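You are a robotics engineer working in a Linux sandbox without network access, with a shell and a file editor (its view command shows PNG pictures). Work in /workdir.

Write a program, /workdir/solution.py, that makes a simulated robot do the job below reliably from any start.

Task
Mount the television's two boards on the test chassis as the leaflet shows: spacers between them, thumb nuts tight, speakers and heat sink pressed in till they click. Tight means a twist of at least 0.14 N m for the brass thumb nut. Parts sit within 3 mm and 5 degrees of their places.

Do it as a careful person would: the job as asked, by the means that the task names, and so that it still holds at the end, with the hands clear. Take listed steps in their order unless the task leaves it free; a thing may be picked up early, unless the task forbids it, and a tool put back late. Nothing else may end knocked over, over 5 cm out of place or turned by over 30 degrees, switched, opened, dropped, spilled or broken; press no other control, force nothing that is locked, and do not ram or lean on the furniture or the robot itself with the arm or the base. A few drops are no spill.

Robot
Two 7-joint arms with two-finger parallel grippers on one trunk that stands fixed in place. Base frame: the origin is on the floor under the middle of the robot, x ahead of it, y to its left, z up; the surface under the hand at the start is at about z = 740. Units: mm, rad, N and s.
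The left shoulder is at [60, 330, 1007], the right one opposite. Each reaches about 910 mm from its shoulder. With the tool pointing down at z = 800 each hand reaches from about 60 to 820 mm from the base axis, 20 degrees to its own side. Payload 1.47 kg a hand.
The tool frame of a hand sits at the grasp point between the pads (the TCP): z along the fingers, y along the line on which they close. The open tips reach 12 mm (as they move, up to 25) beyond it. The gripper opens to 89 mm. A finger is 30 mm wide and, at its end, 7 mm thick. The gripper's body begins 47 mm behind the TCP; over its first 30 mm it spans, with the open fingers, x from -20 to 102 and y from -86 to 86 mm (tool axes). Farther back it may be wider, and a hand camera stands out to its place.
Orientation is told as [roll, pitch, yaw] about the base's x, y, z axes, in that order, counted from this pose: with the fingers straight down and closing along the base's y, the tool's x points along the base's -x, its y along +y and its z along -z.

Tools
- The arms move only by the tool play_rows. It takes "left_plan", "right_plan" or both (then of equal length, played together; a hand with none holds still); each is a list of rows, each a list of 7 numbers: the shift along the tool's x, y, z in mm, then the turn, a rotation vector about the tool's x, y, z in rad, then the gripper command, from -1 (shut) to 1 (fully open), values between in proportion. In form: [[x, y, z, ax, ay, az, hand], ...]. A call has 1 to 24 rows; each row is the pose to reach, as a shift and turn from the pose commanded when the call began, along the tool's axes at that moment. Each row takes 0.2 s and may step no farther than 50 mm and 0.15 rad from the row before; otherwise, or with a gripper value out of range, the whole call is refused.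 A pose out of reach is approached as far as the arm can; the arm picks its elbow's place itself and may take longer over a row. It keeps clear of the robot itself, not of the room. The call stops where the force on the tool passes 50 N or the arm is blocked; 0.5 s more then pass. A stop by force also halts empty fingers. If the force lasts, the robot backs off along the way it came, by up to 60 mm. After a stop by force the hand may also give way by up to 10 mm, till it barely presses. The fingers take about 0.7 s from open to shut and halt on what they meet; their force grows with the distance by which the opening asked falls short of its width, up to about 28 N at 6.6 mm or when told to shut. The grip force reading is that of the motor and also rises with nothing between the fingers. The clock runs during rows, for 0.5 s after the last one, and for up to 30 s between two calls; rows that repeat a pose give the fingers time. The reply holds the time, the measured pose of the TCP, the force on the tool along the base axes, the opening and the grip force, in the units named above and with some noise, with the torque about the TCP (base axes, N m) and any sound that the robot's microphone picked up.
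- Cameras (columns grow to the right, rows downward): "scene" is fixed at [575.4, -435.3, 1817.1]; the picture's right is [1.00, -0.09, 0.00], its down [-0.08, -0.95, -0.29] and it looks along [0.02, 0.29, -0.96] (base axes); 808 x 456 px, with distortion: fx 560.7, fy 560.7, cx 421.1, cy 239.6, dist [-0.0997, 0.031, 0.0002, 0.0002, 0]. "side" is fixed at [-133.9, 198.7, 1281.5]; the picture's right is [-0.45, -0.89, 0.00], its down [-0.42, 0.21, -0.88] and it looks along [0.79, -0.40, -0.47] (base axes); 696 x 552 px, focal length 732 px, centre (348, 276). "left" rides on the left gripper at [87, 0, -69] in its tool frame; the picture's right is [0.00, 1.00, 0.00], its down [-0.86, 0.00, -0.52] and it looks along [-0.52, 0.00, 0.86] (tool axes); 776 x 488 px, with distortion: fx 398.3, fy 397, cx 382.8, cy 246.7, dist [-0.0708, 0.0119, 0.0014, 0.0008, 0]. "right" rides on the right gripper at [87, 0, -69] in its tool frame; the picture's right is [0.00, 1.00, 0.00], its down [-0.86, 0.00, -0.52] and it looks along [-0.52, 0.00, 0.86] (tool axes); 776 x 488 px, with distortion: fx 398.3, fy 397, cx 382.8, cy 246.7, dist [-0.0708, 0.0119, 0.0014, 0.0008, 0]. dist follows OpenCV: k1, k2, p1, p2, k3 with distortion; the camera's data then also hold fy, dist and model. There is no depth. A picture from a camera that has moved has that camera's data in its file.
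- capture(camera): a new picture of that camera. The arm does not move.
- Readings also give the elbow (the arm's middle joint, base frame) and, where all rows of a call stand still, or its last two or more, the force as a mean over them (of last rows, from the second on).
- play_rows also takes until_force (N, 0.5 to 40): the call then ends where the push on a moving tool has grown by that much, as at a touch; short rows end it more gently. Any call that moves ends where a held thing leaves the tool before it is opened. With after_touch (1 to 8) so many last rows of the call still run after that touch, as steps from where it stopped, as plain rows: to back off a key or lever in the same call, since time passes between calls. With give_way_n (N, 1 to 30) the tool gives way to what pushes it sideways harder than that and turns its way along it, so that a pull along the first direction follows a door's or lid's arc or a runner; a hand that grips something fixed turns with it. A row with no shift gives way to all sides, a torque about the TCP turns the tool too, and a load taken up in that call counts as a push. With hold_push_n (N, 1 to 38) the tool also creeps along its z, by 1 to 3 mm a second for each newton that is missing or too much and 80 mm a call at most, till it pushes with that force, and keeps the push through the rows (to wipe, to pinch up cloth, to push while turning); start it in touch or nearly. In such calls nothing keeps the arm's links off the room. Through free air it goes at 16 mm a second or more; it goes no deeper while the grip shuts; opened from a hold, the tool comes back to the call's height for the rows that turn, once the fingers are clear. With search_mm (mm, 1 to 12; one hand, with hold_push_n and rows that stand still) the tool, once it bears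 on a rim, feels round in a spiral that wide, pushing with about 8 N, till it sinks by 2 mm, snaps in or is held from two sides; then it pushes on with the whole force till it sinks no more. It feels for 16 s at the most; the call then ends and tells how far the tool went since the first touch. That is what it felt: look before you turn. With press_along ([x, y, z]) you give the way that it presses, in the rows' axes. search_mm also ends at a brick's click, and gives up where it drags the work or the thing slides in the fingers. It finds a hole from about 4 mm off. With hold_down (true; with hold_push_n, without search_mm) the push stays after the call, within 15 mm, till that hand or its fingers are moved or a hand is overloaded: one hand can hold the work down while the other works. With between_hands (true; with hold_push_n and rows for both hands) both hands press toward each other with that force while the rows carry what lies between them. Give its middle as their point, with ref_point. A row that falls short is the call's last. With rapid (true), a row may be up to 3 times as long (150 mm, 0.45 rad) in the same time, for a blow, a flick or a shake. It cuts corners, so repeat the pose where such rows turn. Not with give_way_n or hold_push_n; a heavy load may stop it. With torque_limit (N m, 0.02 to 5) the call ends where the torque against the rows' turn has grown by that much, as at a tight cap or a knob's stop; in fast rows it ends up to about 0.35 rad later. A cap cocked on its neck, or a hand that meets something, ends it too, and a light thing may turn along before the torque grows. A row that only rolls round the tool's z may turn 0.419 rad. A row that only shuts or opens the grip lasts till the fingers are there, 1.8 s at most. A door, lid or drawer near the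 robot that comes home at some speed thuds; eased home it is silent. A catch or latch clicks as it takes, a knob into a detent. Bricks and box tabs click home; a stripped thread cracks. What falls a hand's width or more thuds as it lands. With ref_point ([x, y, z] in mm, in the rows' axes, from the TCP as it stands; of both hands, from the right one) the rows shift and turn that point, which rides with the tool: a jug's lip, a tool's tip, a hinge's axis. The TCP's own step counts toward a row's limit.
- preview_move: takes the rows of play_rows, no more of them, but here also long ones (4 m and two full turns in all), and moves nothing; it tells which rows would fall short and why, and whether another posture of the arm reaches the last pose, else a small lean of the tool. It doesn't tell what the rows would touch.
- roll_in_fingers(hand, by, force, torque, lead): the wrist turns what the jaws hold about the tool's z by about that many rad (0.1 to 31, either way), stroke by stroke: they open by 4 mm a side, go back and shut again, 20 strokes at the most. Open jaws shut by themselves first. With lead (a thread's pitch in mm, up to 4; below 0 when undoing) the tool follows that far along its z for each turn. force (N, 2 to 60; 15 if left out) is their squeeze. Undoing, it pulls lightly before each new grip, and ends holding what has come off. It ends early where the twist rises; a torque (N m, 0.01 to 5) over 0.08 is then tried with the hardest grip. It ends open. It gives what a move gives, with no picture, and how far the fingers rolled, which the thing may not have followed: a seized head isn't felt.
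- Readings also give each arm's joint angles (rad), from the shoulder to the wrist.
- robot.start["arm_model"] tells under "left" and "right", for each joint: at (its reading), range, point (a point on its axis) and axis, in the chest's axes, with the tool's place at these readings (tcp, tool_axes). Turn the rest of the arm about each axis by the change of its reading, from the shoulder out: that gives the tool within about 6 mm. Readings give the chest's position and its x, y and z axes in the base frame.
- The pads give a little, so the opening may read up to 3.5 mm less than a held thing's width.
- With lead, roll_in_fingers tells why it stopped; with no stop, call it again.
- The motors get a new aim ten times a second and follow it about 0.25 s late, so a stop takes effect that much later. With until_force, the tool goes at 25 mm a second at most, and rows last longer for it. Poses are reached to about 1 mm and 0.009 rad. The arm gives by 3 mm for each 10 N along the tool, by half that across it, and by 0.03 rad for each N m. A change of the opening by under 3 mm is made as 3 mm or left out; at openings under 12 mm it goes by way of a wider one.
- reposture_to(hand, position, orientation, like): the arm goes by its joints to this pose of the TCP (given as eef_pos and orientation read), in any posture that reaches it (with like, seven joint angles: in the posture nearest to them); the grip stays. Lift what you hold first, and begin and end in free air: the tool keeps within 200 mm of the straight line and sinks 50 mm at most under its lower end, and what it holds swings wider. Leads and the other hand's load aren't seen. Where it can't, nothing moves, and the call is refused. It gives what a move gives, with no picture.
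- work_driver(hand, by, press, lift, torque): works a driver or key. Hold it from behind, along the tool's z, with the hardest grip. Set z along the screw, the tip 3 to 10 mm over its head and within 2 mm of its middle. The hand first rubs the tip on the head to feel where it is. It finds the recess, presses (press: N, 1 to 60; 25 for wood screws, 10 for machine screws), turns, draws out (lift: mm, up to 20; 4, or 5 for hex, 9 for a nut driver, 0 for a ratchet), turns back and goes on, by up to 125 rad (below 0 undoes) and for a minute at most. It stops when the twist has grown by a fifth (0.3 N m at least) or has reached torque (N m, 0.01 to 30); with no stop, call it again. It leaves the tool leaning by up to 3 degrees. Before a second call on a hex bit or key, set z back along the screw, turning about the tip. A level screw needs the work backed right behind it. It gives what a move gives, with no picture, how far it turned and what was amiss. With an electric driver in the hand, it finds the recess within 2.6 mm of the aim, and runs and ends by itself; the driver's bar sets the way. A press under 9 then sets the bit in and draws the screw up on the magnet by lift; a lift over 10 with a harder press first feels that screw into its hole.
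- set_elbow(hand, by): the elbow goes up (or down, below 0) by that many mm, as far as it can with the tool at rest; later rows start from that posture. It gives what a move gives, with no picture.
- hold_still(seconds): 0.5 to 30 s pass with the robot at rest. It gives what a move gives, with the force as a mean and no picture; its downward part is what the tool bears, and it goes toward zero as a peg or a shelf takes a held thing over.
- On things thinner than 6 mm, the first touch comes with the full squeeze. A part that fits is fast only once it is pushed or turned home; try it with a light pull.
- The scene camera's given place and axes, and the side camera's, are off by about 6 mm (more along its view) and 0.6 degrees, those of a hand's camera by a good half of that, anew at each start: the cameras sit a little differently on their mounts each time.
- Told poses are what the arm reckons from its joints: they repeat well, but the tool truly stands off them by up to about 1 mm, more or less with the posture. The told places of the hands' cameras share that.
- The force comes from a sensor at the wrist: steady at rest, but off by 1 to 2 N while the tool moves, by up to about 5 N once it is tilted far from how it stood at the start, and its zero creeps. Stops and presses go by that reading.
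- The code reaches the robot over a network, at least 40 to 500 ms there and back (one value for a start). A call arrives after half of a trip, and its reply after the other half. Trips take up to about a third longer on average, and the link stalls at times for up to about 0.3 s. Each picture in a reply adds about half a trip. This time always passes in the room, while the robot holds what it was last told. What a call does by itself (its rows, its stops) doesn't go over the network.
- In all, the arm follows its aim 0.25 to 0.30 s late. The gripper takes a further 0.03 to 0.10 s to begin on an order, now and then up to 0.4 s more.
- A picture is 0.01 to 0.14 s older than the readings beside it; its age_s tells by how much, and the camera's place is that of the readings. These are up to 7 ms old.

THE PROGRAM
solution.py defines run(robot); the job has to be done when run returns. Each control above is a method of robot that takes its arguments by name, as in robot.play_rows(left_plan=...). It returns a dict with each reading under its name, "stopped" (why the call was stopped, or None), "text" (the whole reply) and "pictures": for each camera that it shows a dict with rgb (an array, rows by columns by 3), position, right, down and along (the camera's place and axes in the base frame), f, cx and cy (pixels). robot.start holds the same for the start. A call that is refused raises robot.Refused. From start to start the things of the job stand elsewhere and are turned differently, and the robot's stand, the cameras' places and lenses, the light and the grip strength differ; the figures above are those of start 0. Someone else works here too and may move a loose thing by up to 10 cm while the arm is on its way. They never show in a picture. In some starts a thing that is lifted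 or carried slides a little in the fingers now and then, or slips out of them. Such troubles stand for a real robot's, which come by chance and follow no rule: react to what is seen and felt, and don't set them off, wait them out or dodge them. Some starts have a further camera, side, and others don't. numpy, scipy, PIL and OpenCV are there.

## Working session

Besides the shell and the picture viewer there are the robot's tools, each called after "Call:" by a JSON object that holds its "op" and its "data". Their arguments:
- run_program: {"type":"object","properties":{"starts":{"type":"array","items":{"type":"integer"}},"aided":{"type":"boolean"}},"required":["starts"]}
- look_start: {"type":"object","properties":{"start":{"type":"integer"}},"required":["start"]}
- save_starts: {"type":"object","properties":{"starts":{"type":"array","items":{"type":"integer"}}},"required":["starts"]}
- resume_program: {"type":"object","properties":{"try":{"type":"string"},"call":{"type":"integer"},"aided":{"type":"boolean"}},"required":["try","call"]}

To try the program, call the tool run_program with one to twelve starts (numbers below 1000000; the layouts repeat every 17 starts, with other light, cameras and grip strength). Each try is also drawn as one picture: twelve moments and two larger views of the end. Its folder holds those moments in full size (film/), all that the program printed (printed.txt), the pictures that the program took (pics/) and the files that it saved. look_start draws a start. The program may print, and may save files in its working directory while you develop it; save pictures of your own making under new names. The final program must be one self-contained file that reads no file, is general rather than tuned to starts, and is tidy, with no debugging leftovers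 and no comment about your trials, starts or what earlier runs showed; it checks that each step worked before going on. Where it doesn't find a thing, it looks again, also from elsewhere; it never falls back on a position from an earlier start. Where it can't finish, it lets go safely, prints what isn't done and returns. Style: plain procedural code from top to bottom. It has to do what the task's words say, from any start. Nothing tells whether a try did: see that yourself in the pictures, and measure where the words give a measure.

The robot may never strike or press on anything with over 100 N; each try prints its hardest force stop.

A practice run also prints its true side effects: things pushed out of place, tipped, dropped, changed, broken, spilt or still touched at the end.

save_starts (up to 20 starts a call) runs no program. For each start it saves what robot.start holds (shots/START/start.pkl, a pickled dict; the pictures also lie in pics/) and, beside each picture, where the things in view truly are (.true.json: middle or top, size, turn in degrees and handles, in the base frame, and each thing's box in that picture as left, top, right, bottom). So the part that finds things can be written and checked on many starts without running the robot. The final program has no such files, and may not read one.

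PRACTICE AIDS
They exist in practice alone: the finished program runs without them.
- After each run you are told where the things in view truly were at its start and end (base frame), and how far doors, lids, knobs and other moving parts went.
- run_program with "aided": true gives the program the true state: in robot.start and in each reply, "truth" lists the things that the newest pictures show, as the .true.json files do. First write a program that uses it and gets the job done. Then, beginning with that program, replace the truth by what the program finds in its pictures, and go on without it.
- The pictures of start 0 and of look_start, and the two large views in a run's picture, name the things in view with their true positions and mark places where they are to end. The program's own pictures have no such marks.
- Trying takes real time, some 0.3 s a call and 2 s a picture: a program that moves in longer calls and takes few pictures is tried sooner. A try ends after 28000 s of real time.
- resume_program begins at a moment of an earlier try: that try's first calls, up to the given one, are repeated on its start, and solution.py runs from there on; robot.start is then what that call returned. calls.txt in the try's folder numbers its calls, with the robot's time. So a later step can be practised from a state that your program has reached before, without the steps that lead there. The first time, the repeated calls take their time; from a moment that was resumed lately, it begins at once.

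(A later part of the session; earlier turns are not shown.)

```bash
cd /workdir && cat src/e_*.py src/f_*.py
```

```text
# ---------------------------------------------------------------- the arms

ARM_LENGTH, WRIST_BACK, WRIST_OFFSET = 648.0, 247.0, 76.0
FINGER_HALF_WIDTH = 15.0
FINGERS_DOWN = np.diag([-1.0, 1.0, -1.0])
SHUT = 0.0
TABLE = 740.0
TRAVEL_HEIGHT = 125.0
LEFT_TOOL = "left the tool"


class Trouble(Exception):
    """A step can't be done."""


class Slip(Trouble):
    """The held thing has left the fingers."""


def make_rig(robot):
    """Everything that is known about the robot, to be passed from step to step."""
    start = robot.start
    chest = np.array(start["chest position"], float)
    rig = dict(robot=robot, now=start, aim={}, opening={}, shoulder={}, bases={}, clicked=False, held=None,
               table=TABLE)
    for hand in ("left", "right"):
        rig["aim"][hand] = tool_pose(rig, hand)
        rig["opening"][hand] = start[hand + "_finger_gap"]
        rig["shoulder"][hand] = chest + start["arm_model"][hand]["point"][0]
    rig["told_mount"] = np.linalg.inv(tool_pose(rig)) @ make_view(start["pictures"]["right"])["camera"]
    rig["correction"] = np.eye(4)
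    return rig


def tool_pose(rig, hand="right"):
    pose = frame(*rig["now"][hand + "_eef_pos"])
    turn = Rotation.from_euler("xyz", rig["now"][hand + "_orientation"]).as_matrix()
    pose[:3, :3] = turn @ FINGERS_DOWN
    return pose


def finger_gap(rig, hand="right"):
    return rig["now"][hand + "_finger_gap"]


def tool_frame(point, side, tilt=0.0):
    """The tool at a point with its camera toward the bearing `side` and its fingers pointing
    down, swung toward that side by `tilt`."""
    return frame(*point, side) @ displacement([0, 0, 0, 0, -tilt, 0]) @ np.diag([1.0, -1.0, -1.0, 1.0])


def bearing(rig, point, hand="right"):
    x, y = np.asarray(point)[:2] - rig["shoulder"][hand][:2]
    return np.arctan2(y, x)


def spare_reach(rig, tool, hand="right"):
    """How far the arm is from being stretched at a pose of the tool."""
    back = tool[:3, 3] - WRIST_BACK * tool[:3, 2] - rig["shoulder"][hand]
    along = back @ tool[:3, 2]
    return ARM_LENGTH - np.hypot(along, np.linalg.norm(back - along * tool[:3, 2]) - WRIST_OFFSET)


def overhead(rig, tool):
    """A pose of the tool, raised if need be to the height at which it travels."""
    return raised(tool, max(0.0, rig["table"] + TRAVEL_HEIGHT - tool[2, 3]))


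def in_reach(rig, tool):
    return min(spare_reach(rig, tool), spare_reach(rig, overhead(rig, tool))) > 10


def command(rig, control, **arguments):
    reply = getattr(rig["robot"], control)(**arguments)
    rig["now"] = reply
    rig["clicked"] |= any(sound in str(reply.get("heard")) for sound in ("snap", "click"))
    return reply


def play(rig, poses, hand="right", **options):
    """Lead the tool through poses, a row each. Returns why it was stopped, or None."""
    grip = float(np.interp(rig["opening"][hand], [0, 21.5, 44.8, 88.8], [-1, -0.5, 0, 1]))
    for first in range(0, len(poses), 24):
        part = poses[first:first + 24]
        rows = [[*map(float, difference(rig["aim"][hand], pose)), grip] for pose in part]
        stopped = command(rig, "play_rows", **{hand + "_plan": rows}, **options)["stopped"]
        trust = 1.0 if stopped else 0.5
        rig["aim"][hand] = part[-1] @ displacement(trust * difference(part[-1], tool_pose(rig, hand)))
        if stopped and LEFT_TOOL in stopped and rig["held"]:
            raise Slip("a part slipped out of the fingers")
        if stopped:
            return stopped
    return None


def swing_and_side(tool):
    """A tool's orientation as its swing from pointing down and the bearing of its camera."""
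    axis = np.cross([0, 0, -1.0], tool[:3, 2])
    swing = axis / (np.linalg.norm(axis) + 1e-12) * np.arccos(np.clip(-tool[2, 2], -1, 1))
    x, y, _ = Rotation.from_rotvec(-swing).apply(tool[:3, 0].copy())
    return swing, np.arctan2(y, x)


def path_to(rig, goal, hand, step):
    """Poses on the straight line to a goal, turning the way that keeps the wrist in its range."""
    start = rig["aim"][hand]
    (swing_0, side_0), (swing_1, side_1) = swing_and_side(start), swing_and_side(goal)
    turn = wrap(side_1 - side_0)
    if abs(turn) > 0.5:
        wound = rig["now"][hand + "_joint angles"][6] * (-1 if hand == "right" else 1)
        sweep = bearing(rig, goal[:3, 3], hand) - bearing(rig, start[:3, 3], hand)
        turn = wrap(wound + turn - sweep) - wound + sweep
    angle = np.hypot(turn, np.linalg.norm(swing_1 - swing_0))
    count = max(1, int(np.ceil(max(np.linalg.norm(goal[:3, 3] - start[:3, 3]) / step, angle / 0.12))))
    return [displacement([*(start[:3, 3] + t * (goal[:3, 3] - start[:3, 3])), *(swing_0 + t * (swing_1 - swing_0))])
            @ tool_frame((0, 0, 0), side_0 + t * turn) for t in np.arange(1, count + 1) / count]


def move(rig, goal, hand="right", step=35.0):
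    """Go through free air to a pose and see that the tool got there."""
    for slack in (1.0, 1.3, 2.0, 4.0):
        stopped = play(rig, path_to(rig, goal, hand, step), hand)
        miss = difference(goal, tool_pose(rig, hand)) / slack
        if not stopped and np.linalg.norm(miss[:3]) < 1.5 and np.linalg.norm(miss[3:]) < 0.02:
            return
        if stopped and LEFT_TOOL not in stopped:
            raise Trouble(f"the {hand} arm was stopped on its way: {stopped}")
        rig["aim"][hand] = tool_pose(rig, hand)
    raise Trouble(f"the {hand} arm can't reach {goal[:3, 3].round()}")


def feel(rig, goal, force, hand="right", step=2.5):
    """Go slowly toward a pose; returns whether something was touched on the way."""
    return bool(play(rig, path_to(rig, goal, hand, step), hand, until_force=force))


def rise(rig, height, hand="right"):
    """Go straight up until the TCP is at least that high."""
    aim = rig["aim"][hand]
    if aim[2, 3] < height - 1:
        move(rig, raised(aim, height - aim[2, 3]), hand, step=20)


def travel(rig, goal, hand="right"):
    """Go to a pose over the top of everything on the bench."""
    height, step = rig["table"] + TRAVEL_HEIGHT, 25 if rig["held"] else 35
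    if apart(rig["aim"][hand], goal) > 12 or np.linalg.norm(difference(rig["aim"][hand], goal)[3:]) > 0.2:
        rise(rig, height, hand)
        if goal[2, 3] < height - 1:
            move(rig, overhead(rig, goal), hand, step)
    move(rig, goal, hand, step if goal[2, 3] >= height - 1 else 15)


def swing_to(rig, goal, posture):
    """Go by the joints to a pose high over the bench, in the posture nearest to these joint angles."""
    angles = Rotation.from_matrix(goal[:3, :3] @ FINGERS_DOWN).as_euler("xyz")
    command(rig, "reposture_to", hand="right", position=goal[:3, 3].tolist(), orientation=angles.tolist(), like=posture)
    rig["aim"]["right"] = tool_pose(rig)


def set_fingers(rig, opening, hand="right"):
    if opening != rig["opening"][hand]:
        rig["opening"][hand] = opening
        play(rig, [rig["aim"][hand]], hand)


def look(rig):
    """A view from the right hand's camera."""
    view = rig["view"] = make_view(rig["robot"].capture(camera="right")["pictures"]["right"])
    view["tool"] = view["camera"] @ np.linalg.inv(rig["told_mount"])
    view["camera"] = view["camera"] @ rig["correction"]
    hide_fingers(view, finger_gap(rig))
    return view


# ---------------------------------------------------------------- finding things

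def look_at(rig, point, distance, side=None, tilt=0.3):
    """A view of a point that lies so far ahead of the fingers, or None if that is out of reach."""
    side = bearing(rig, point) if side is None else side
    for tilt in np.arange(tilt, 1.0, 0.05):
        tool = tool_frame(point, side, tilt) @ frame(z=-distance)
        if in_reach(rig, tool) and tool[0, 3] > 250:
            travel(rig, tool)
            view = look(rig)
            if rig["held"]:
                hide_thing(view, rig["held"]["thing"], view["tool"] @ rig["held"]["pose"])
            return view
    return None


def place_of(rig, base):
    return rig["bases"][base][1]


def note_place(rig, base, pose):
    """Keep in mind that a base now lies at a pose, as level and as high as before."""
    thing, before = rig["bases"][base]
    rig["bases"][base] = thing, frame(*pose[:2, 3], before[2, 3], yaw_of(pose))


def surface_height(rig, point):
    """The height of what lies uppermost at a place on the bench."""
    height = rig["table"]
    for base, pose in rig["bases"].values():
        local = apply(np.linalg.inv(pose), point)
        for thing, seat in [(base, (0, 0, 0))] + base["parts"]:
            if not is_small(thing) and np.all(np.abs(local - seat)[:2] < thing["size"][:2] / 2):
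                height = max(height, pose[2, 3] + seat[2] + thing["size"][2])
    return height


def on_surface(rig, view, thing, pose):
    """A part's pose moved along the line of sight until the part stands on what lies there."""
    ray = apply(pose, [0, 0, thing["level"]]) - view["camera"][:3, 3]
    for height in rig["table"] + np.arange(60.0, -1, -1):
        point = pose[:3, 3] + ray * (height - pose[2, 3]) / ray[2]
        if surface_height(rig, point) > height - 0.5:
            break
    return frame(*point[:2], surface_height(rig, point), yaw_of(pose))


def hide_mounted(rig, view, name):
    """Leave out of a view what could pass for a loose part of this name: mounted ones, and the boards' rings."""
    for base, pose in rig["bases"].values():
        for part, seat in base["parts"]:
            if is_large(part):
                for x, y in STUDS:
                    hide(view, apply(pose @ frame(*seat), np.c_[oval(x, y, 14), np.full(32, 2)]))
            elif is_small(part) or part["name"] == name:
                hide_thing(view, part, pose @ frame(*seat))


def turned_away(rig, thing, pose):
    """Of the poses in which a thing looks the same, the one whose y points away from the arm."""
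    off = wrap(bearing(rig, pose[:3, 3]) + 0.3 - np.pi / 2 - yaw_of(pose))
    return pose @ frame(yaw=thing["turn"] * np.round(off / thing["turn"]) if thing["turn"] else off)


def nearest_spots(rig, points, spot):
    """The places on the bench at these points that the arm gets to with ease, nearest to a spot first."""
    spots = [frame(*point[:2], surface_height(rig, point)) for point in points
             if point[0] > 350 and point[1] < 200 and np.linalg.norm((point - rig["shoulder"]["right"])[:2]) < 850]
    return sorted(spots, key=lambda other: apart(other, spot))


def find(rig, thing, spots):
    """The pose of a large thing, looked for at these spots and then round the first."""
    way = frame(*spots[0][:3, 3], bearing(rig, spots[0][:3, 3]))
    beside = apply(way, lattice([-130, 100], [-170, 0, 170], [0]))
    for spot in spots + nearest_spots(rig, beside, spots[0]):
        view = look_at(rig, apply(spot, [0, 0, thing["level"]]), 250)
        for likeness, guess in match_drawing(view, thing, spot, 260, most=6) if view else []:
            pose = measure(view, thing, guess, within=12, give=3)
            if pose is None and likeness > 0.45:
                pose = measure_freely([view], thing, guess)
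            if pose is not None:
                return turned_away(rig, thing, pose)
    raise Trouble(f"no {thing['name']} is to be found")


def sightings(rig, view, forms, spot, radius):
    """Where a view seems to show a loose part in one of these forms, as (likeness, form, pose)."""
    if view is None:
        return
    hide_mounted(rig, view, forms[0]["name"])
    for form in forms:
        for likeness, guess in match_drawing(view, form, spot, radius, most=12 if form["tipped"] else 6):
            guess = on_surface(rig, view, form, guess)
            pose = measure(view, form, guess, least=CLEARLY)
            if pose is None and not is_small(form):
                pose = measure_freely([view], form, guess)
            if pose is not None:
                yield likeness, form, pose


def find_part(rig, part, spots):
    """The form and pose of a loose part: an upright one at these spots, or else any on the bench.
    A small part that may be tipped is told apart by a close look straight down."""
    forms = [form for form in LOOSE_PARTS if form["name"] == part["name"]]
    bench = apply(rig["chassis home"], lattice(np.arange(-280, 281, 140), [-170, -50, 70], [0]))
    searches = [(spot, [part]) for spot in spots]
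    searches += [(spot, forms) for spot in spots + nearest_spots(rig, bench, spots[0])]
    for spot, wanted in searches:
        view = look_at(rig, apply(spot, [0, 0, part["level"]]), 150)
        for likeness, form, pose in sightings(rig, view, wanted, spot, 130):
            if is_small(part) and len(forms) > 1 and (form["tipped"] or likeness < 0.8):
                close = look_at(rig, apply(pose, [0, 0, 10]), 100, tilt=0.475)
                likeness, form, pose = max(sightings(rig, close, forms, pose, 15), key=lambda seen: seen[0],
                                           default=(0, part, None))
                if likeness < 0.55 and not form["tipped"]:
                    continue
            return form, turned_away(rig, form, pose)
    raise Trouble(f"no {part['name']} is to be found")


def confirm(rig, base, view):
    """Whether a view shows a base near where it was; its place is brought up to date."""
    seen = measure(view, *rig["bases"][base], within=10)
    if seen is not None:
        note_place(rig, base, seen)
    return seen is not None


def locate(rig, base, view=None):
    """The pose of a base, which may have been moved: from the given view if that shows it,
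    else by looking for it."""
    if not (view and confirm(rig, base, view)):
        note_place(rig, base, find(rig, rig["bases"][base][0], [place_of(rig, base)]))
    return place_of(rig, base)
```

```bash
cd /workdir && cat src/g_*.py src/h_*.py
```

```text
# ---------------------------------------------------------------- handling things

def grip_pose(thing, pose, tilt):
    hold = thing["grip"]
    tip = hold["x"], hold["y"], hold["low"] + FINGER_HALF_WIDTH * abs(np.sin(tilt))
    return pose @ tool_frame(tip, hold["side"], tilt) @ frame(z=-tip_length(hold["width"]))


def least_tilt(rig, thing, poses):
    """The least tilt of the tool with which the arm reaches a thing at all these poses."""
    for tilt in np.arange(thing["grip"]["tilt"], 1.0, 0.05):
        if all(in_reach(rig, grip_pose(thing, pose, tilt)) for pose in poses):
            return tilt
    return np.inf


def roomiest_grips(rig, thing, pose):
    """A part with each of its grips and its pose for that, first those with most room for the fingers."""
    hold = thing["grip"]
    others = [apply(place_of(rig, "parts board"), PEGS)] if hold["low"] < PEG_HEIGHT else []
    for kind in LOOSE_PARTS:
        others += [apply(other, kind["edges"][:, :3])
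                   for likeness, other in match_drawing(rig["view"], kind, pose, 50 + kind["size"].max() / 2, most=3)
                   if likeness > (0.64 if kind["tipped"] else 0.6) and apart(other, pose) > 12]
    grips = []
    for turn, shift, opening in lattice(hold["turns"], hold["shifts"], [hold["opening"], hold["width"] + 4]):
        gripped, turned = dict(thing, grip=dict(hold, y=hold["y"] + shift, opening=opening)), pose @ frame(yaw=turn)
        room = 10.0
        for points in others:
            x, y, _ = np.abs(apply(np.linalg.inv(turned), points) - [0, hold["y"] + shift, 0]).T
            past = np.c_[np.abs(x - opening / 2 - 5) - 5, y - FINGER_HALF_WIDTH]
            room = min(room, (np.linalg.norm(np.maximum(past, 0), axis=1) + np.minimum(past.max(axis=1), 0)).min())
        room = min(room, 2 * (opening - hold["width"]) - 6)
        grips.append((room - abs(turn) - abs(shift) / 12 - 20 * least_tilt(rig, gripped, [turned]), gripped, turned))
    return [way[1:] for way in sorted(grips, key=lambda way: -way[0])]


def let_go(rig, thing):
    set_fingers(rig, thing["grip"]["opening"])
    rig["held"] = None
    rise(rig, rig["table"] + TRAVEL_HEIGHT)


def measure_again(rig, thing, pose, earlier_views):
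    """The pose of a thing that the hand is about to grip, or None if it isn't there."""
    view = look(rig)
    seen = measure(view, thing, pose, give=1.0 * is_large(thing))
    if earlier_views and (seen is None or apart(seen, pose) > 2.5):
        return measure_freely(earlier_views + [view], thing, pose)
    return seen


def is_on_head(view, pose):
    """Whether a slanting view shows the thumb nut at a pose to be upside down."""
    upright, on_head = (fit_edges([view], form["edges"], pose, [2, 2, 0, 0, 0, 0], (6, 4, 2, 2))[3]
                        for form in (NUT, NUT_ON_HEAD))
    return on_head > upright + 7


def way_of_cone(rig, pose):
    """Whether a speaker on its side has its grey cone toward x (1) or away from it (-1)."""
    near = 1 if apply(np.linalg.inv(pose), rig["shoulder"]["right"])[0] > 0 else -1
    view = look_at(rig, apply(pose, [100 * near, 0, 17]), 110, tilt=0.7)
    if view is None:
        raise Trouble("a speaker on its side is out of reach")
    middle, ends = (np.median(sample(view["rgb"], project(view, apply(pose, lattice([11 * near], ys, [13, 17, 21])))))
                    for ys in ([-20, 0, 20], [-41.5, 41.5]))
    return near if middle > 1.2 * ends else -near


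def close_on(rig, thing, pose, tilt):
    """Go down over a thing and shut the fingers, also where they are held up a little short of
    the grip. Returns whether they hold it."""
    tool = grip_pose(thing, pose, tilt)
    move(rig, grip_pose(thing, pose @ frame(z=45), tilt), step=15)
    if feel(rig, tool, 6, step=4):
        if tool_pose(rig)[2, 3] - tool[2, 3] > thing["grip"]["spare"]:
            return False
        play(rig, [raised(rig["aim"]["right"], 0.7)])
    set_fingers(rig, SHUT)
    if abs(finger_gap(rig) - thing["grip"]["width"]) > 2.5:
        return False
    rig["held"] = dict(thing=thing, pose=np.linalg.inv(tool_pose(rig)) @ pose, origin=tool_pose(rig))
    return True


def take_hold(rig, wanted, spots, goal, known=False):
    """Find a thing, unless it is known to be at the first spot, and grip it so that it can be
    brought to a goal. After a grip that fails, the next best is tried."""
    failures = 0
    for attempt in range(10):
        set_fingers(rig, wanted["grip"]["opening"])
        if known and not attempt:
            thing, pose, views = wanted, spots[0], []
        elif is_large(wanted):
            thing, pose, views = wanted, find(rig, wanted, spots), [rig["view"]]
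        else:
            grips = roomiest_grips(rig, *find_part(rig, wanted, spots))
            (thing, pose), views = grips[failures % len(grips)], [rig["view"]]
        spots = [pose] + spots
        if wanted is SPEAKER and thing["tipped"]:
            thing = dict(thing, cone=way_of_cone(rig, pose))
        tilt = least_tilt(rig, thing, [pose] if thing["tipped"] else [pose, goal])
        if tilt == np.inf:
            raise Trouble(f"the {thing['name']} is out of reach")
        if tilt < 0 and failures and in_reach(rig, grip_pose(thing, pose, 0)):
            tilt = 0.0
        hover = grip_pose(thing, pose @ frame(z=45), tilt)
        travel(rig, overhead(rig, hover))
        if not feel(rig, hover, 6, step=5):
            seen = pose if thing["tipped"] else measure_again(rig, thing, pose, views)
            if seen is not None:
                pose = seen
            elif not attempt or apart(pose, spots[1]) > 2:
                continue
            if wanted is NUT and not thing["tipped"] and is_on_head(rig["view"], pose):
                thing = NUT_ON_HEAD
            set_fingers(rig, thing["grip"]["opening"])
            if close_on(rig, thing, pose, tilt):
                return
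        failures += 1
        let_go(rig, thing)
    raise Trouble(f"the {wanted['name']} can't be gripped")


def stand_up(rig):
    """Set a tipped part down where the speakers lay, turned so far that it settles a quarter turn
    further on. Returns that spot."""
    thing, board = rig["held"]["thing"], place_of(rig, "parts board") @ frame(z=PARTS_BOARD["size"][2])
    middle = rig["held"]["pose"] @ frame(z=thing["size"][2] / 2)
    if "cone" in thing:
        spot = board @ frame(0, 85)
        tool = spot @ displacement([0, 0, 0, 0, -0.8 * thing["cone"], 0]) @ np.linalg.inv(middle)
    else:
        spot = board @ frame(48, 100)
        tool = spot @ tool_frame((0, 0, 0), np.pi / 2, 1.25) @ frame(*-middle[:3, 3])
    above = spot @ tool_frame((0, -30, 170), np.pi / 2, 0.5)
    travel(rig, above)
    posture = rig["now"]["right_joint angles"]
    swing_to(rig, raised(tool, 150), posture)
    travel(rig, raised(tool, 55))
    if not feel(rig, raised(tool, 25), 5, step=4):
        feel(rig, tool, 3, step=1)
    set_fingers(rig, thing["grip"]["width"] + 11)
    rig["held"] = None
    move(rig, rig["aim"]["right"] @ frame(z=-25), step=5)
    rise(rig, above[2, 3])
    swing_to(rig, above, posture)
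    return spot


def slide(rig, base, goal, handle, seat=(0, 0, 0)):
    """Draw a base over the bench to a goal, by a handle that sits at a seat on it."""
    for _ in range(4):
        if apart(place_of(rig, base), goal) < 15:
            return
        take_hold(rig, handle, [place_of(rig, base) @ frame(*seat)], goal @ frame(*seat), known=True)
        held = rig["held"]["pose"] @ np.linalg.inv(frame(*seat))
        tool = raised(goal, (tool_pose(rig) @ held)[2, 3] - goal[2, 3]) @ np.linalg.inv(held)
        try:
            for _ in range(3):
                if not feel(rig, tool, 35, step=4):
                    break
        except Slip:
            pass
        note_place(rig, base, tool_pose(rig) @ held)
        let_go(rig, handle)
        locate(rig, base, look(rig))
    raise Trouble(f"the {base} can't be slid to where it is needed")


def see_in_hand(rig, view):
    """Bring the held thing's pose up to date with whatever it has slid in the fingers."""
    thing = rig["held"]["thing"]
    most = thing["size"][2] - thing["grip"]["low"] - 3 if is_small(thing) else 12
    shifts = apply(frame(yaw=thing["grip"]["side"]), lattice([0], np.arange(-1.5, 2, 0.5), np.arange(1.0, -most, -1)))
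    pose = sweep_edges(view, thing["edges"], view["tool"] @ rig["held"]["pose"], shifts, [[0, 0, 0]])
    freedom = [0.7, 0.2, 2, 0, 0, 0] if is_small(thing) else [2, 2, 3, 0.03, 0.03, 0.03]
    pose, _, share, _ = fit_edges([view], thing["edges"], pose, freedom)
    if share > 0.4:
        rig["held"]["pose"] = np.linalg.inv(view["tool"]) @ pose
    hide_thing(view, thing, view["tool"] @ rig["held"]["pose"])


def foot_height(rig, base):
    """How high the held thing's underside is above that of a base."""
    return (tool_pose(rig) @ rig["held"]["pose"])[2, 3] - place_of(rig, base)[2, 3]


def lower(rig, base, level):
    """Lower the held thing until it touches something, slowly about the level where it should."""
    for above, force, step in ((3, 5, 4), (-3, 3, 0.7)):
        way = foot_height(rig, base) - level - above
        if way > 1 and feel(rig, raised(rig["aim"]["right"], -way), force, step=step):
            return True
    return False


def feel_for_opening(rig, width):
    """Feel round on a rim until the held thing sinks in."""
    down = [float(part) for part in -rig["aim"]["right"][2, :3]]
    play(rig, [rig["aim"]["right"]] * 3, hold_push_n=5, search_mm=width, press_along=down)
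    rig["aim"]["right"] = tool_pose(rig)


def set_in(rig, base, seat, rim):
    """Carry the held thing over its seat on a base and lower it past the rim into it.
    Returns whether it went down to the seat."""
    def tool_at(level):
        return place_of(rig, base) @ frame(*seat[:2], level) @ np.linalg.inv(rig["held"]["pose"])

    travel(rig, overhead(rig, tool_at(rim + 20)))
    view = look(rig)
    see_in_hand(rig, view)
    if not confirm(rig, base, view) and not is_large(rig["held"]["thing"]):
        locate(rig, base)
        travel(rig, overhead(rig, tool_at(rim + 20)))
    if feel(rig, tool_at(rim + 10), 6, step=5):
        return False
    move(rig, tool_at(rim + 10))
    if not (lower(rig, base, rim) or lower(rig, base, seat[2])):
        return False
    for _ in range(2):
        if foot_height(rig, base) > seat[2] + 1.5:
            feel_for_opening(rig, 4 if foot_height(rig, base) > rim - 2.5 else 2)
    return abs(foot_height(rig, base) - seat[2]) < 2.5


def put_back(rig):
    """Set what the hand holds down where it was taken from."""
    thing, tool = rig["held"]["thing"], rig["held"]["origin"]
    travel(rig, raised(tool, 30))
    feel(rig, raised(tool, -1), 4, step=2)
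    let_go(rig, thing)


def press_in(rig, thing, base, seat):
    """Press a part that lies in its seat with the fingertips until it clicks."""
    place = locate(rig, base, look(rig)) @ frame(*seat)
    top = dict(thing, grip=dict(thing["grip"], low=thing["size"][2], width=thing["size"][0] - 14, tilt=0.0))
    tilt = least_tilt(rig, top, [place @ frame(y=15)])
    tool = grip_pose(top, place @ frame(y=FINGER_HALF_WIDTH * np.cos(tilt) * (tilt > 0)), tilt)
    set_fingers(rig, top["grip"]["width"])
    travel(rig, raised(tool, 14))
    if feel(rig, raised(tool, -3), 4, step=1.5):
        touch = rig["aim"]["right"]
        for depth in np.arange(5.0, 14, 1.5):
            if rig["clicked"] or rig["now"]["right_contact_force"][2] > 33:
                break
            play(rig, path_to(rig, raised(touch, -depth), "right", 1.5))
    rise(rig, rig["table"] + TRAVEL_HEIGHT)
    return rig["clicked"]


def screw_down(rig, thing, base, seat):
    """Turn a nut that rests on its stud's thread until it is tight."""
    tip = apply(locate(rig, base, look(rig)) @ frame(*seat), [0, 0, 7.5])
    tool = tool_frame(tip, bearing(rig, tip) + 1.05) @ frame(z=-tip_length(thing["grip"]["width"]))
    for _ in range(9):
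        travel(rig, tool)
        reply = command(rig, "roll_in_fingers", hand="right", by=2 * np.pi, force=15, torque=0.2, lead=1.0)
        rig["aim"]["right"] = tool_pose(rig)
        if reply["stopped"]:
            break
    rise(rig, rig["table"] + TRAVEL_HEIGHT)
    return bool(reply["stopped"])


def sits(rig, thing, base, seat):
    """Whether a slanting view shows a part in its seat, from where the hand is or else from farther back."""
    whole = with_part(rig["bases"][base][0], thing, seat)
    point = apply(place_of(rig, base), seat)
    for turn in (None, 0.0, 0.9):
        view = look(rig) if turn is None else look_at(rig, point, 130, bearing(rig, point) + turn, 0.2)
        slanting = view and apart(view["camera"], frame(*point)) > 30
        pose = measure(view, whole, place_of(rig, base)) if slanting else None
        if pose is not None:
            seen = measure(view, thing, pose @ frame(*seat), within=2.5, give=1.5 * is_large(thing),
                           least=0.55 if thing is SPACER else CLEARLY)
            if seen is not None and np.linalg.norm(seen[:3, 3] - apply(pose, seat)) < 1.8 + is_large(thing):
                note_place(rig, base, pose)
                return True
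    return False


def bring(rig, thing, spots, base, seat, rim):
    """Fetch a part and set it loosely in its seat. Returns whether it has got there; a part that
    lay on its side is only stood up. Places where a part is left are added to the spots."""
    take_hold(rig, thing, spots, place_of(rig, base) @ frame(*seat))
    move(rig, raised(rig["aim"]["right"], 20), step=5)
    rig["clicked"] = False
    if rig["held"]["thing"]["tipped"]:
        spots.insert(0, stand_up(rig))
        return False
    if any(set_in(rig, base, seat, rim) for _ in range(2)):
        let_go(rig, thing)
        return True
    put_back(rig)
    locate(rig, base)
    return False


def mount(rig, thing, spots, base, seat, rim, loose_level=None, fasten=None):
    """Bring a part into its seat on a base, fasten it and see that it sits."""
    loose_seat = *seat[:2], loose_level or seat[2]
    for _ in range(8):
        try:
            brought = bring(rig, thing, spots, base, loose_seat, rim)
        except Slip:
            brought = False
            let_go(rig, thing)
            spots.insert(0, frame(*tool_pose(rig)[:2, 3], spots[0][2, 3]))
        if not (brought or sits(rig, thing, base, loose_seat)):
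            continue
        if (fasten is None or fasten(rig, thing, base, seat)) and sits(rig, thing, base, seat):
            rig["bases"][base] = with_part(rig["bases"][base][0], thing, seat), place_of(rig, base)
            return
        spots.insert(0, place_of(rig, base) @ frame(*seat))
    raise Trouble(f"a {thing['name']} can't be fixed in its place")

# ---------------------------------------------------------------- the job

def park(rig, hand):
    outward = 70 if hand == "left" else -70
    goal = tool_frame(rig["shoulder"][hand] + [230, outward, 90], swing_and_side(rig["aim"][hand])[1])
    rise(rig, rig["table"] + 200, hand)
    move(rig, goal, hand)


def survey(rig):
    """Find the chassis, feel its height, calibrate the hand's camera on it and find the parts board."""
    park(rig, "left")
    chassis = find(rig, CHASSIS, [frame(690, -60, rig["table"])])
    set_fingers(rig, 12)
    tip = apply(chassis, [-25, -40, 0])
    tool = tool_frame([*tip[:2], rig["table"] + PLATE], bearing(rig, tip)) @ frame(z=-tip_length(12))
    travel(rig, raised(tool, 40))
    if not (feel(rig, raised(tool, 8), 5, step=3) or feel(rig, raised(tool, -25), 4, step=1)):
        raise Trouble("the chassis can't be felt where it is seen")
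    rig["table"] += tool_pose(rig)[2, 3] - tool[2, 3] - 0.4
    rise(rig, rig["table"] + TRAVEL_HEIGHT)
    set_fingers(rig, SPEAKER["grip"]["opening"])

    chassis = frame(*chassis[:2, 3], rig["table"], yaw_of(chassis))
    point = apply(chassis, [-35, -30, PLATE])
    views = [look_at(rig, point, distance, bearing(rig, point) + turn, tilt) for distance, turn, tilt in
             ((110, 0, 0), (160, -1.3, 0), (170, 0, 0.45), (160, 1.3, 0))]
    views = [view for view in views if view]
    chassis, rig["correction"], share, _ = fit_edges(views, CHASSIS["edges"], chassis, [10, 10, 0, 0, 0, 0.1],
                                                     (14, 8, 4, 2, 2), [4, 4, 6, 0.01, 0.01, 0.01])
    if share < 0.6:
        raise Trouble("the hand's camera can't be calibrated on the chassis")
    rig["bases"]["chassis"], rig["chassis home"] = (CHASSIS, chassis), chassis
    rig["bases"]["parts board"] = PARTS_BOARD, chassis @ frame(-260, 0)
    locate(rig, "parts board")


def on_parts_board(rig, y):
    return [place_of(rig, "parts board") @ frame(0, y, PARTS_BOARD["size"][2])]


def drawn_in(pose, way, reached, most):
    """A pose drawn against the y of `way` by the least that makes it reached."""
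    for pull in np.arange(0, most, 5.0):
        goal = frame(*(-pull * way[:3, 1])) @ pose
        if reached(goal):
            break
    return goal


def mount_speakers(rig):
    spots = on_parts_board(rig, 70)
    for x, y in SEATS:
        mount(rig, SPEAKER, spots, "chassis", (x, y, PLATE), CLIP_RIM, PLATE + 1, press_in)


def mount_supply_board(rig):
    pose = find(rig, SUPPLY, [rig["chassis home"] @ frame(310, -73, RIB_TOP)])
    rest = pose @ frame(0, 73)
    rig["bases"]["board rest"] = with_part(REST, SIGNAL, ON_REST), frame(*rest[:2, 3], rig["table"], yaw_of(rest))
    mount(rig, SUPPLY, [pose], "chassis", (0, 0, COLLAR), STUD_TIP)


def mount_spacers(rig):
    def studs_reached(pose):
        return all(in_reach(rig, tool_frame(apply(pose, [x, y + 18, STUD_TIP]), 0)) for x, y in STUDS)

    near = drawn_in(place_of(rig, "chassis"), place_of(rig, "parts board"), studs_reached, 140)
    slide(rig, "chassis", near, SUPPLY, (0, 0, COLLAR))
    spots = on_parts_board(rig, -40)
    for x, y in STUDS:
        mount(rig, SPACER, spots, "chassis", (x, y, SPACER_FOOT), STUD_TIP)


def mount_signal_board(rig):
    def board_reached(pose):
        return least_tilt(rig, SIGNAL, [pose @ frame(*ON_REST) @ frame(y=15)]) < 0.65

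    home = place_of(rig, "board rest")
    slide(rig, "board rest", drawn_in(home, home, board_reached, 105), rig["bases"]["board rest"][0])
    mount(rig, SIGNAL, [place_of(rig, "board rest") @ frame(*ON_REST)], "chassis", (0, 0, SPACER_TOP), STUD_TIP)
    rig["bases"]["board rest"] = REST, place_of(rig, "board rest")
    slide(rig, "board rest", home, REST)


def mount_nuts(rig):
    spots = on_parts_board(rig, -70)
    for x, y in STUDS:
        mount(rig, NUT, spots, "chassis", (x, y, NUT_FOOT), STUD_TIP, THREAD_TOP, screw_down)


def mount_heat_sink(rig):
    board = SIGNAL
    for x, y in STUDS:
        board = with_part(board, NUT, (x, y, NUT_FOOT - SPACER_TOP))
    rig["bases"]["signal board"] = board, place_of(rig, "chassis") @ frame(z=SPACER_TOP)
    mount(rig, HEAT_SINK, on_parts_board(rig, -20), "signal board", (*CHIP, CHIP_TOP), BRACKET_RIM,
          CHIP_TOP + 1, press_in)


def return_chassis(rig):
    slide(rig, "chassis", rig["chassis home"], rig["bases"]["signal board"][0], (0, 0, SPACER_TOP))


def run(robot):
    steps = [("find the chassis", survey),
             ("press the speakers into their clips", mount_speakers),
             ("set the supply board on the studs", mount_supply_board),
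             ("put the spacers on the studs", mount_spacers),
             ("set the signal board on the spacers", mount_signal_board),
             ("tighten the thumb nuts", mount_nuts),
             ("press the heat sink onto its chip", mount_heat_sink),
             ("slide the chassis back to its place", return_chassis)]
    rig = make_rig(robot)
    for number, (words, step) in enumerate(steps):
        try:
            step(rig)
        except (Trouble, robot.Refused) as trouble:
            print(f"Stopped, since {trouble}. Not done: " + "; ".join(words for words, _ in steps[number:]))
            break
        print("Done:", words)
    try:
        if rig["held"]:
            put_back(rig)
        park(rig, "right")
    except (Trouble, robot.Refused) as trouble:
        print(f"The hand isn't parked, since {trouble}")
```

```bash
cd /workdir && cp -r src src_031 && ls runs | tail -30 && cat dev_log.py && cat dev_x3.py && cat tv.sh
```

```text
027_start63
027_start64
028_start51
028_start55
028_start57
028_start61
028_start64
028_start66
028_start67
028_start69
028_start70
028_start72
029_start57
029_start63
029_start64
029_start69
030_start63
030_start64
030_start66
030_start69
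031_start57
031_start63
031_start64
031_start67
031_start69
031_start70
031_start72
031_start74
031_start75
031_start77


# ---- development logging
import pickle, time, traceback
np.set_printoptions(precision=1,suppress=True,linewidth=220)
T0=time.time(); LOG=[]; RIG=[None]; OUT=open('trace.txt','w')
def say(*a):
    t=RIG[0]['now'].get('time_s') if RIG[0] else 0
    print(f'[{t} {time.time()-T0:.0f}]',*a,file=OUT,flush=True)
def fmt(x):
    if isinstance(x,np.ndarray) and x.shape==(4,4): return f"<{x[0,3]:.1f} {x[1,3]:.1f} {x[2,3]:.1f} {np.degrees(yaw_of(x)):.1f}d>"
    if isinstance(x,dict): return (x.get('name') and x['name']+'~'*x['tipped']+(f"+{x['grip']['y']:.0f}" if x['name']=='speaker' else '')+('!' if x['grip'] and x['grip']['opening']-x['grip']['width']<5 else '')) or (f"view{x['n']}" if 'n' in x else '')
    if isinstance(x,(list,tuple)): return '['+' '.join(fmt(y) for y in x[:4])+']'
    if isinstance(x,float): return f'{x:.2f}'
    if callable(x): return x.__name__
    return str(x)
def traced(name,before=False):
    f=globals()[name]
    def g(*a,**k):
        if before: say(name,*map(fmt,a),'...')
        r=f(*a,**k)
        if name!='match_drawing' or len(r): say(' ',name,*map(fmt,a),'->',fmt(r))
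        return r
    g.__name__=name; globals()[name]=g
for n in 'measure measure_freely close_on lower roomiest_grips sits match_drawing is_on_head way_of_cone'.split(): traced(n)
for n in 'find find_part stand_up take_hold slide set_in press_in screw_down mount put_back'.split(): traced(n,True)
_look,_command,_make_rig,_run,_fit=look,command,make_rig,run,fit_edges
def fit_edges(views,edges,pose,freedom,*a,**k):
    r=_fit(views,edges,pose,freedom,*a,**k); d=difference(pose,r[0])
    if not QUIET[0]: say('    fit',fmt(views),f'share {r[2]:.2f} n {r[3]}/{len(edges)}',d[:3],1000*d[3:],*([difference(np.eye(4),r[1])*[1,1,1,1e3,1e3,1e3]] if len(views)>1 else []))
    return r
def look(rig):
    v=_look(rig); v['n']=len(LOG)
    LOG.append(dict(v,gap=finger_gap(rig),rgb=cv2.imencode('.jpg',v['rgb'].round().astype(np.uint8),[1,97,cv2.IMWRITE_JPEG_SAMPLING_FACTOR,cv2.IMWRITE_JPEG_SAMPLING_FACTOR_444])[1],usable=None)); return v
def command(rig,control,**a):
    r=_command(rig,control,**a)
    rest=[l[:330] for l in r['text'].split('\n') if not l.startswith(('left','right_','right joints','chest','time_s'))]
    rest=[l.replace("the force on the tool changed by as much as was asked; the commanded pose now lies on the row's line, as far along as the tool got","TOUCH") for l in rest]
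    if rest or 'until_force' in a or abs(r['right_contact_force'][2])>6: say('      cmd',control,{k:v for k,v in a.items() if 'plan' not in k and k!='press_along'},r['right_eef_pos'],r['right_contact_force'],r['right_finger_gap'],rest)
    return r
_see,_play,_mf=see_in_hand,play,measure_freely
QUIET=[0]
def measure_freely(*a):
    QUIET[0]=1
    try: return _mf(*a)
    finally: QUIET[0]=0
def see_in_hand(rig,view):
    h=rig['held']['pose']; _see(rig,view); d=difference(h,rig['held']['pose']); say('  inhand',rig['held']['thing']['name'],fmt(view),d[:3],1000*d[3:])
def play(rig,poses,hand='right',**o):
    r=_play(rig,poses,hand,**o); d=difference(poses[-1],tool_pose(rig,hand))
    if not r and not o and (np.linalg.norm(d[:3])>1.5 or np.linalg.norm(d[3:])>.02): say('      miss',len(poses),fmt(poses[-1]),d[:3],1000*d[3:],rig['now'][hand+'_joint angles'])
    return r
def make_rig(robot):
    RIG[0]=_make_rig(robot); return RIG[0]
def run(robot):
    try: _run(robot)
    except Exception: traceback.print_exc(); print(traceback.format_exc())
    finally: pickle.dump(LOG,open('log.pkl','wb')); print('table',RIG[0]['table'],'cpu',round(time.process_time()),'views',len(LOG),'real',round(time.time()-T0),time.ctime(T0))

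def _run(robot):
    global feel
    rig=make_rig(robot); survey(rig)
    rng=np.random.default_rng(int(np.asarray(robot.start['pictures']['right']['rgb']).sum()))
    thing,board=rig['bases']['parts board']; rig['bases']['parts board']=thing,raised(board,30); J=lambda: rig['now']['right_joint angles']
    js=[]
    def feel(rig,goal,force,step): move(rig,goal); js.append(J()); return False
    for k in range(12):
        p=rig['chassis home']@frame(rng.uniform(-280,80),rng.uniform(-130,50),0,rng.uniform(-3,3))
        thing=[SPACER_ON_SIDE,NUT_ON_SIDE,dict(SPEAKER_ON_SIDE,cone=rng.choice([-1,1]))][k%3]
        p=turned_away(rig,thing,p); tilt=least_tilt(rig,thing,[p])
        if tilt==np.inf: continue
        try:
            look_at(rig,p[:3,3],150)
            travel(rig,overhead(rig,grip_pose(thing,p,tilt))); j0=J()
            rig['held']=dict(thing=thing,pose=np.linalg.inv(grip_pose(thing,p,tilt))@p)
            stand_up(rig)
            say('EXP',k,fmt(p),round(tilt,2),j0[4:],js[-1],J())
        except (Trouble,robot.Refused) as e:
            say('EXP',k,'TROUBLE',e,J()); rig['held']=None
#!/bin/sh
# tv.sh run from to : trace between two sim times
awk -v a=$2 -v b=$3 '{t=substr($1,2)+0} t>=a && t<=b' runs/$1/trace.txt | sed 's/the commanded pose is now the measured one//; s/(right hand)//; s/the right tool went since the first touch/went/; s/play_rows //' | cut -c1-${4:-230}
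```

```bash
cd /workdir && grep -n -i "reposture" runs/031_start75/trace.txt | cut -c1-260; cat runs/031_start75/printed.txt | tail -20
```

```text
Done: find the chassis
Done: press the speakers into their clips
Done: set the supply board on the studs
Stopped, since it found no way there; nothing moved. Not done: put the spacers on the studs; set the signal board on the spacers; tighten the thumb nuts; press the heat sink onto its chip; slide the chassis back to its place
table 740.18 cpu 162 views 62 real 1121 Fri Dec 25 17:11:34 2026
```

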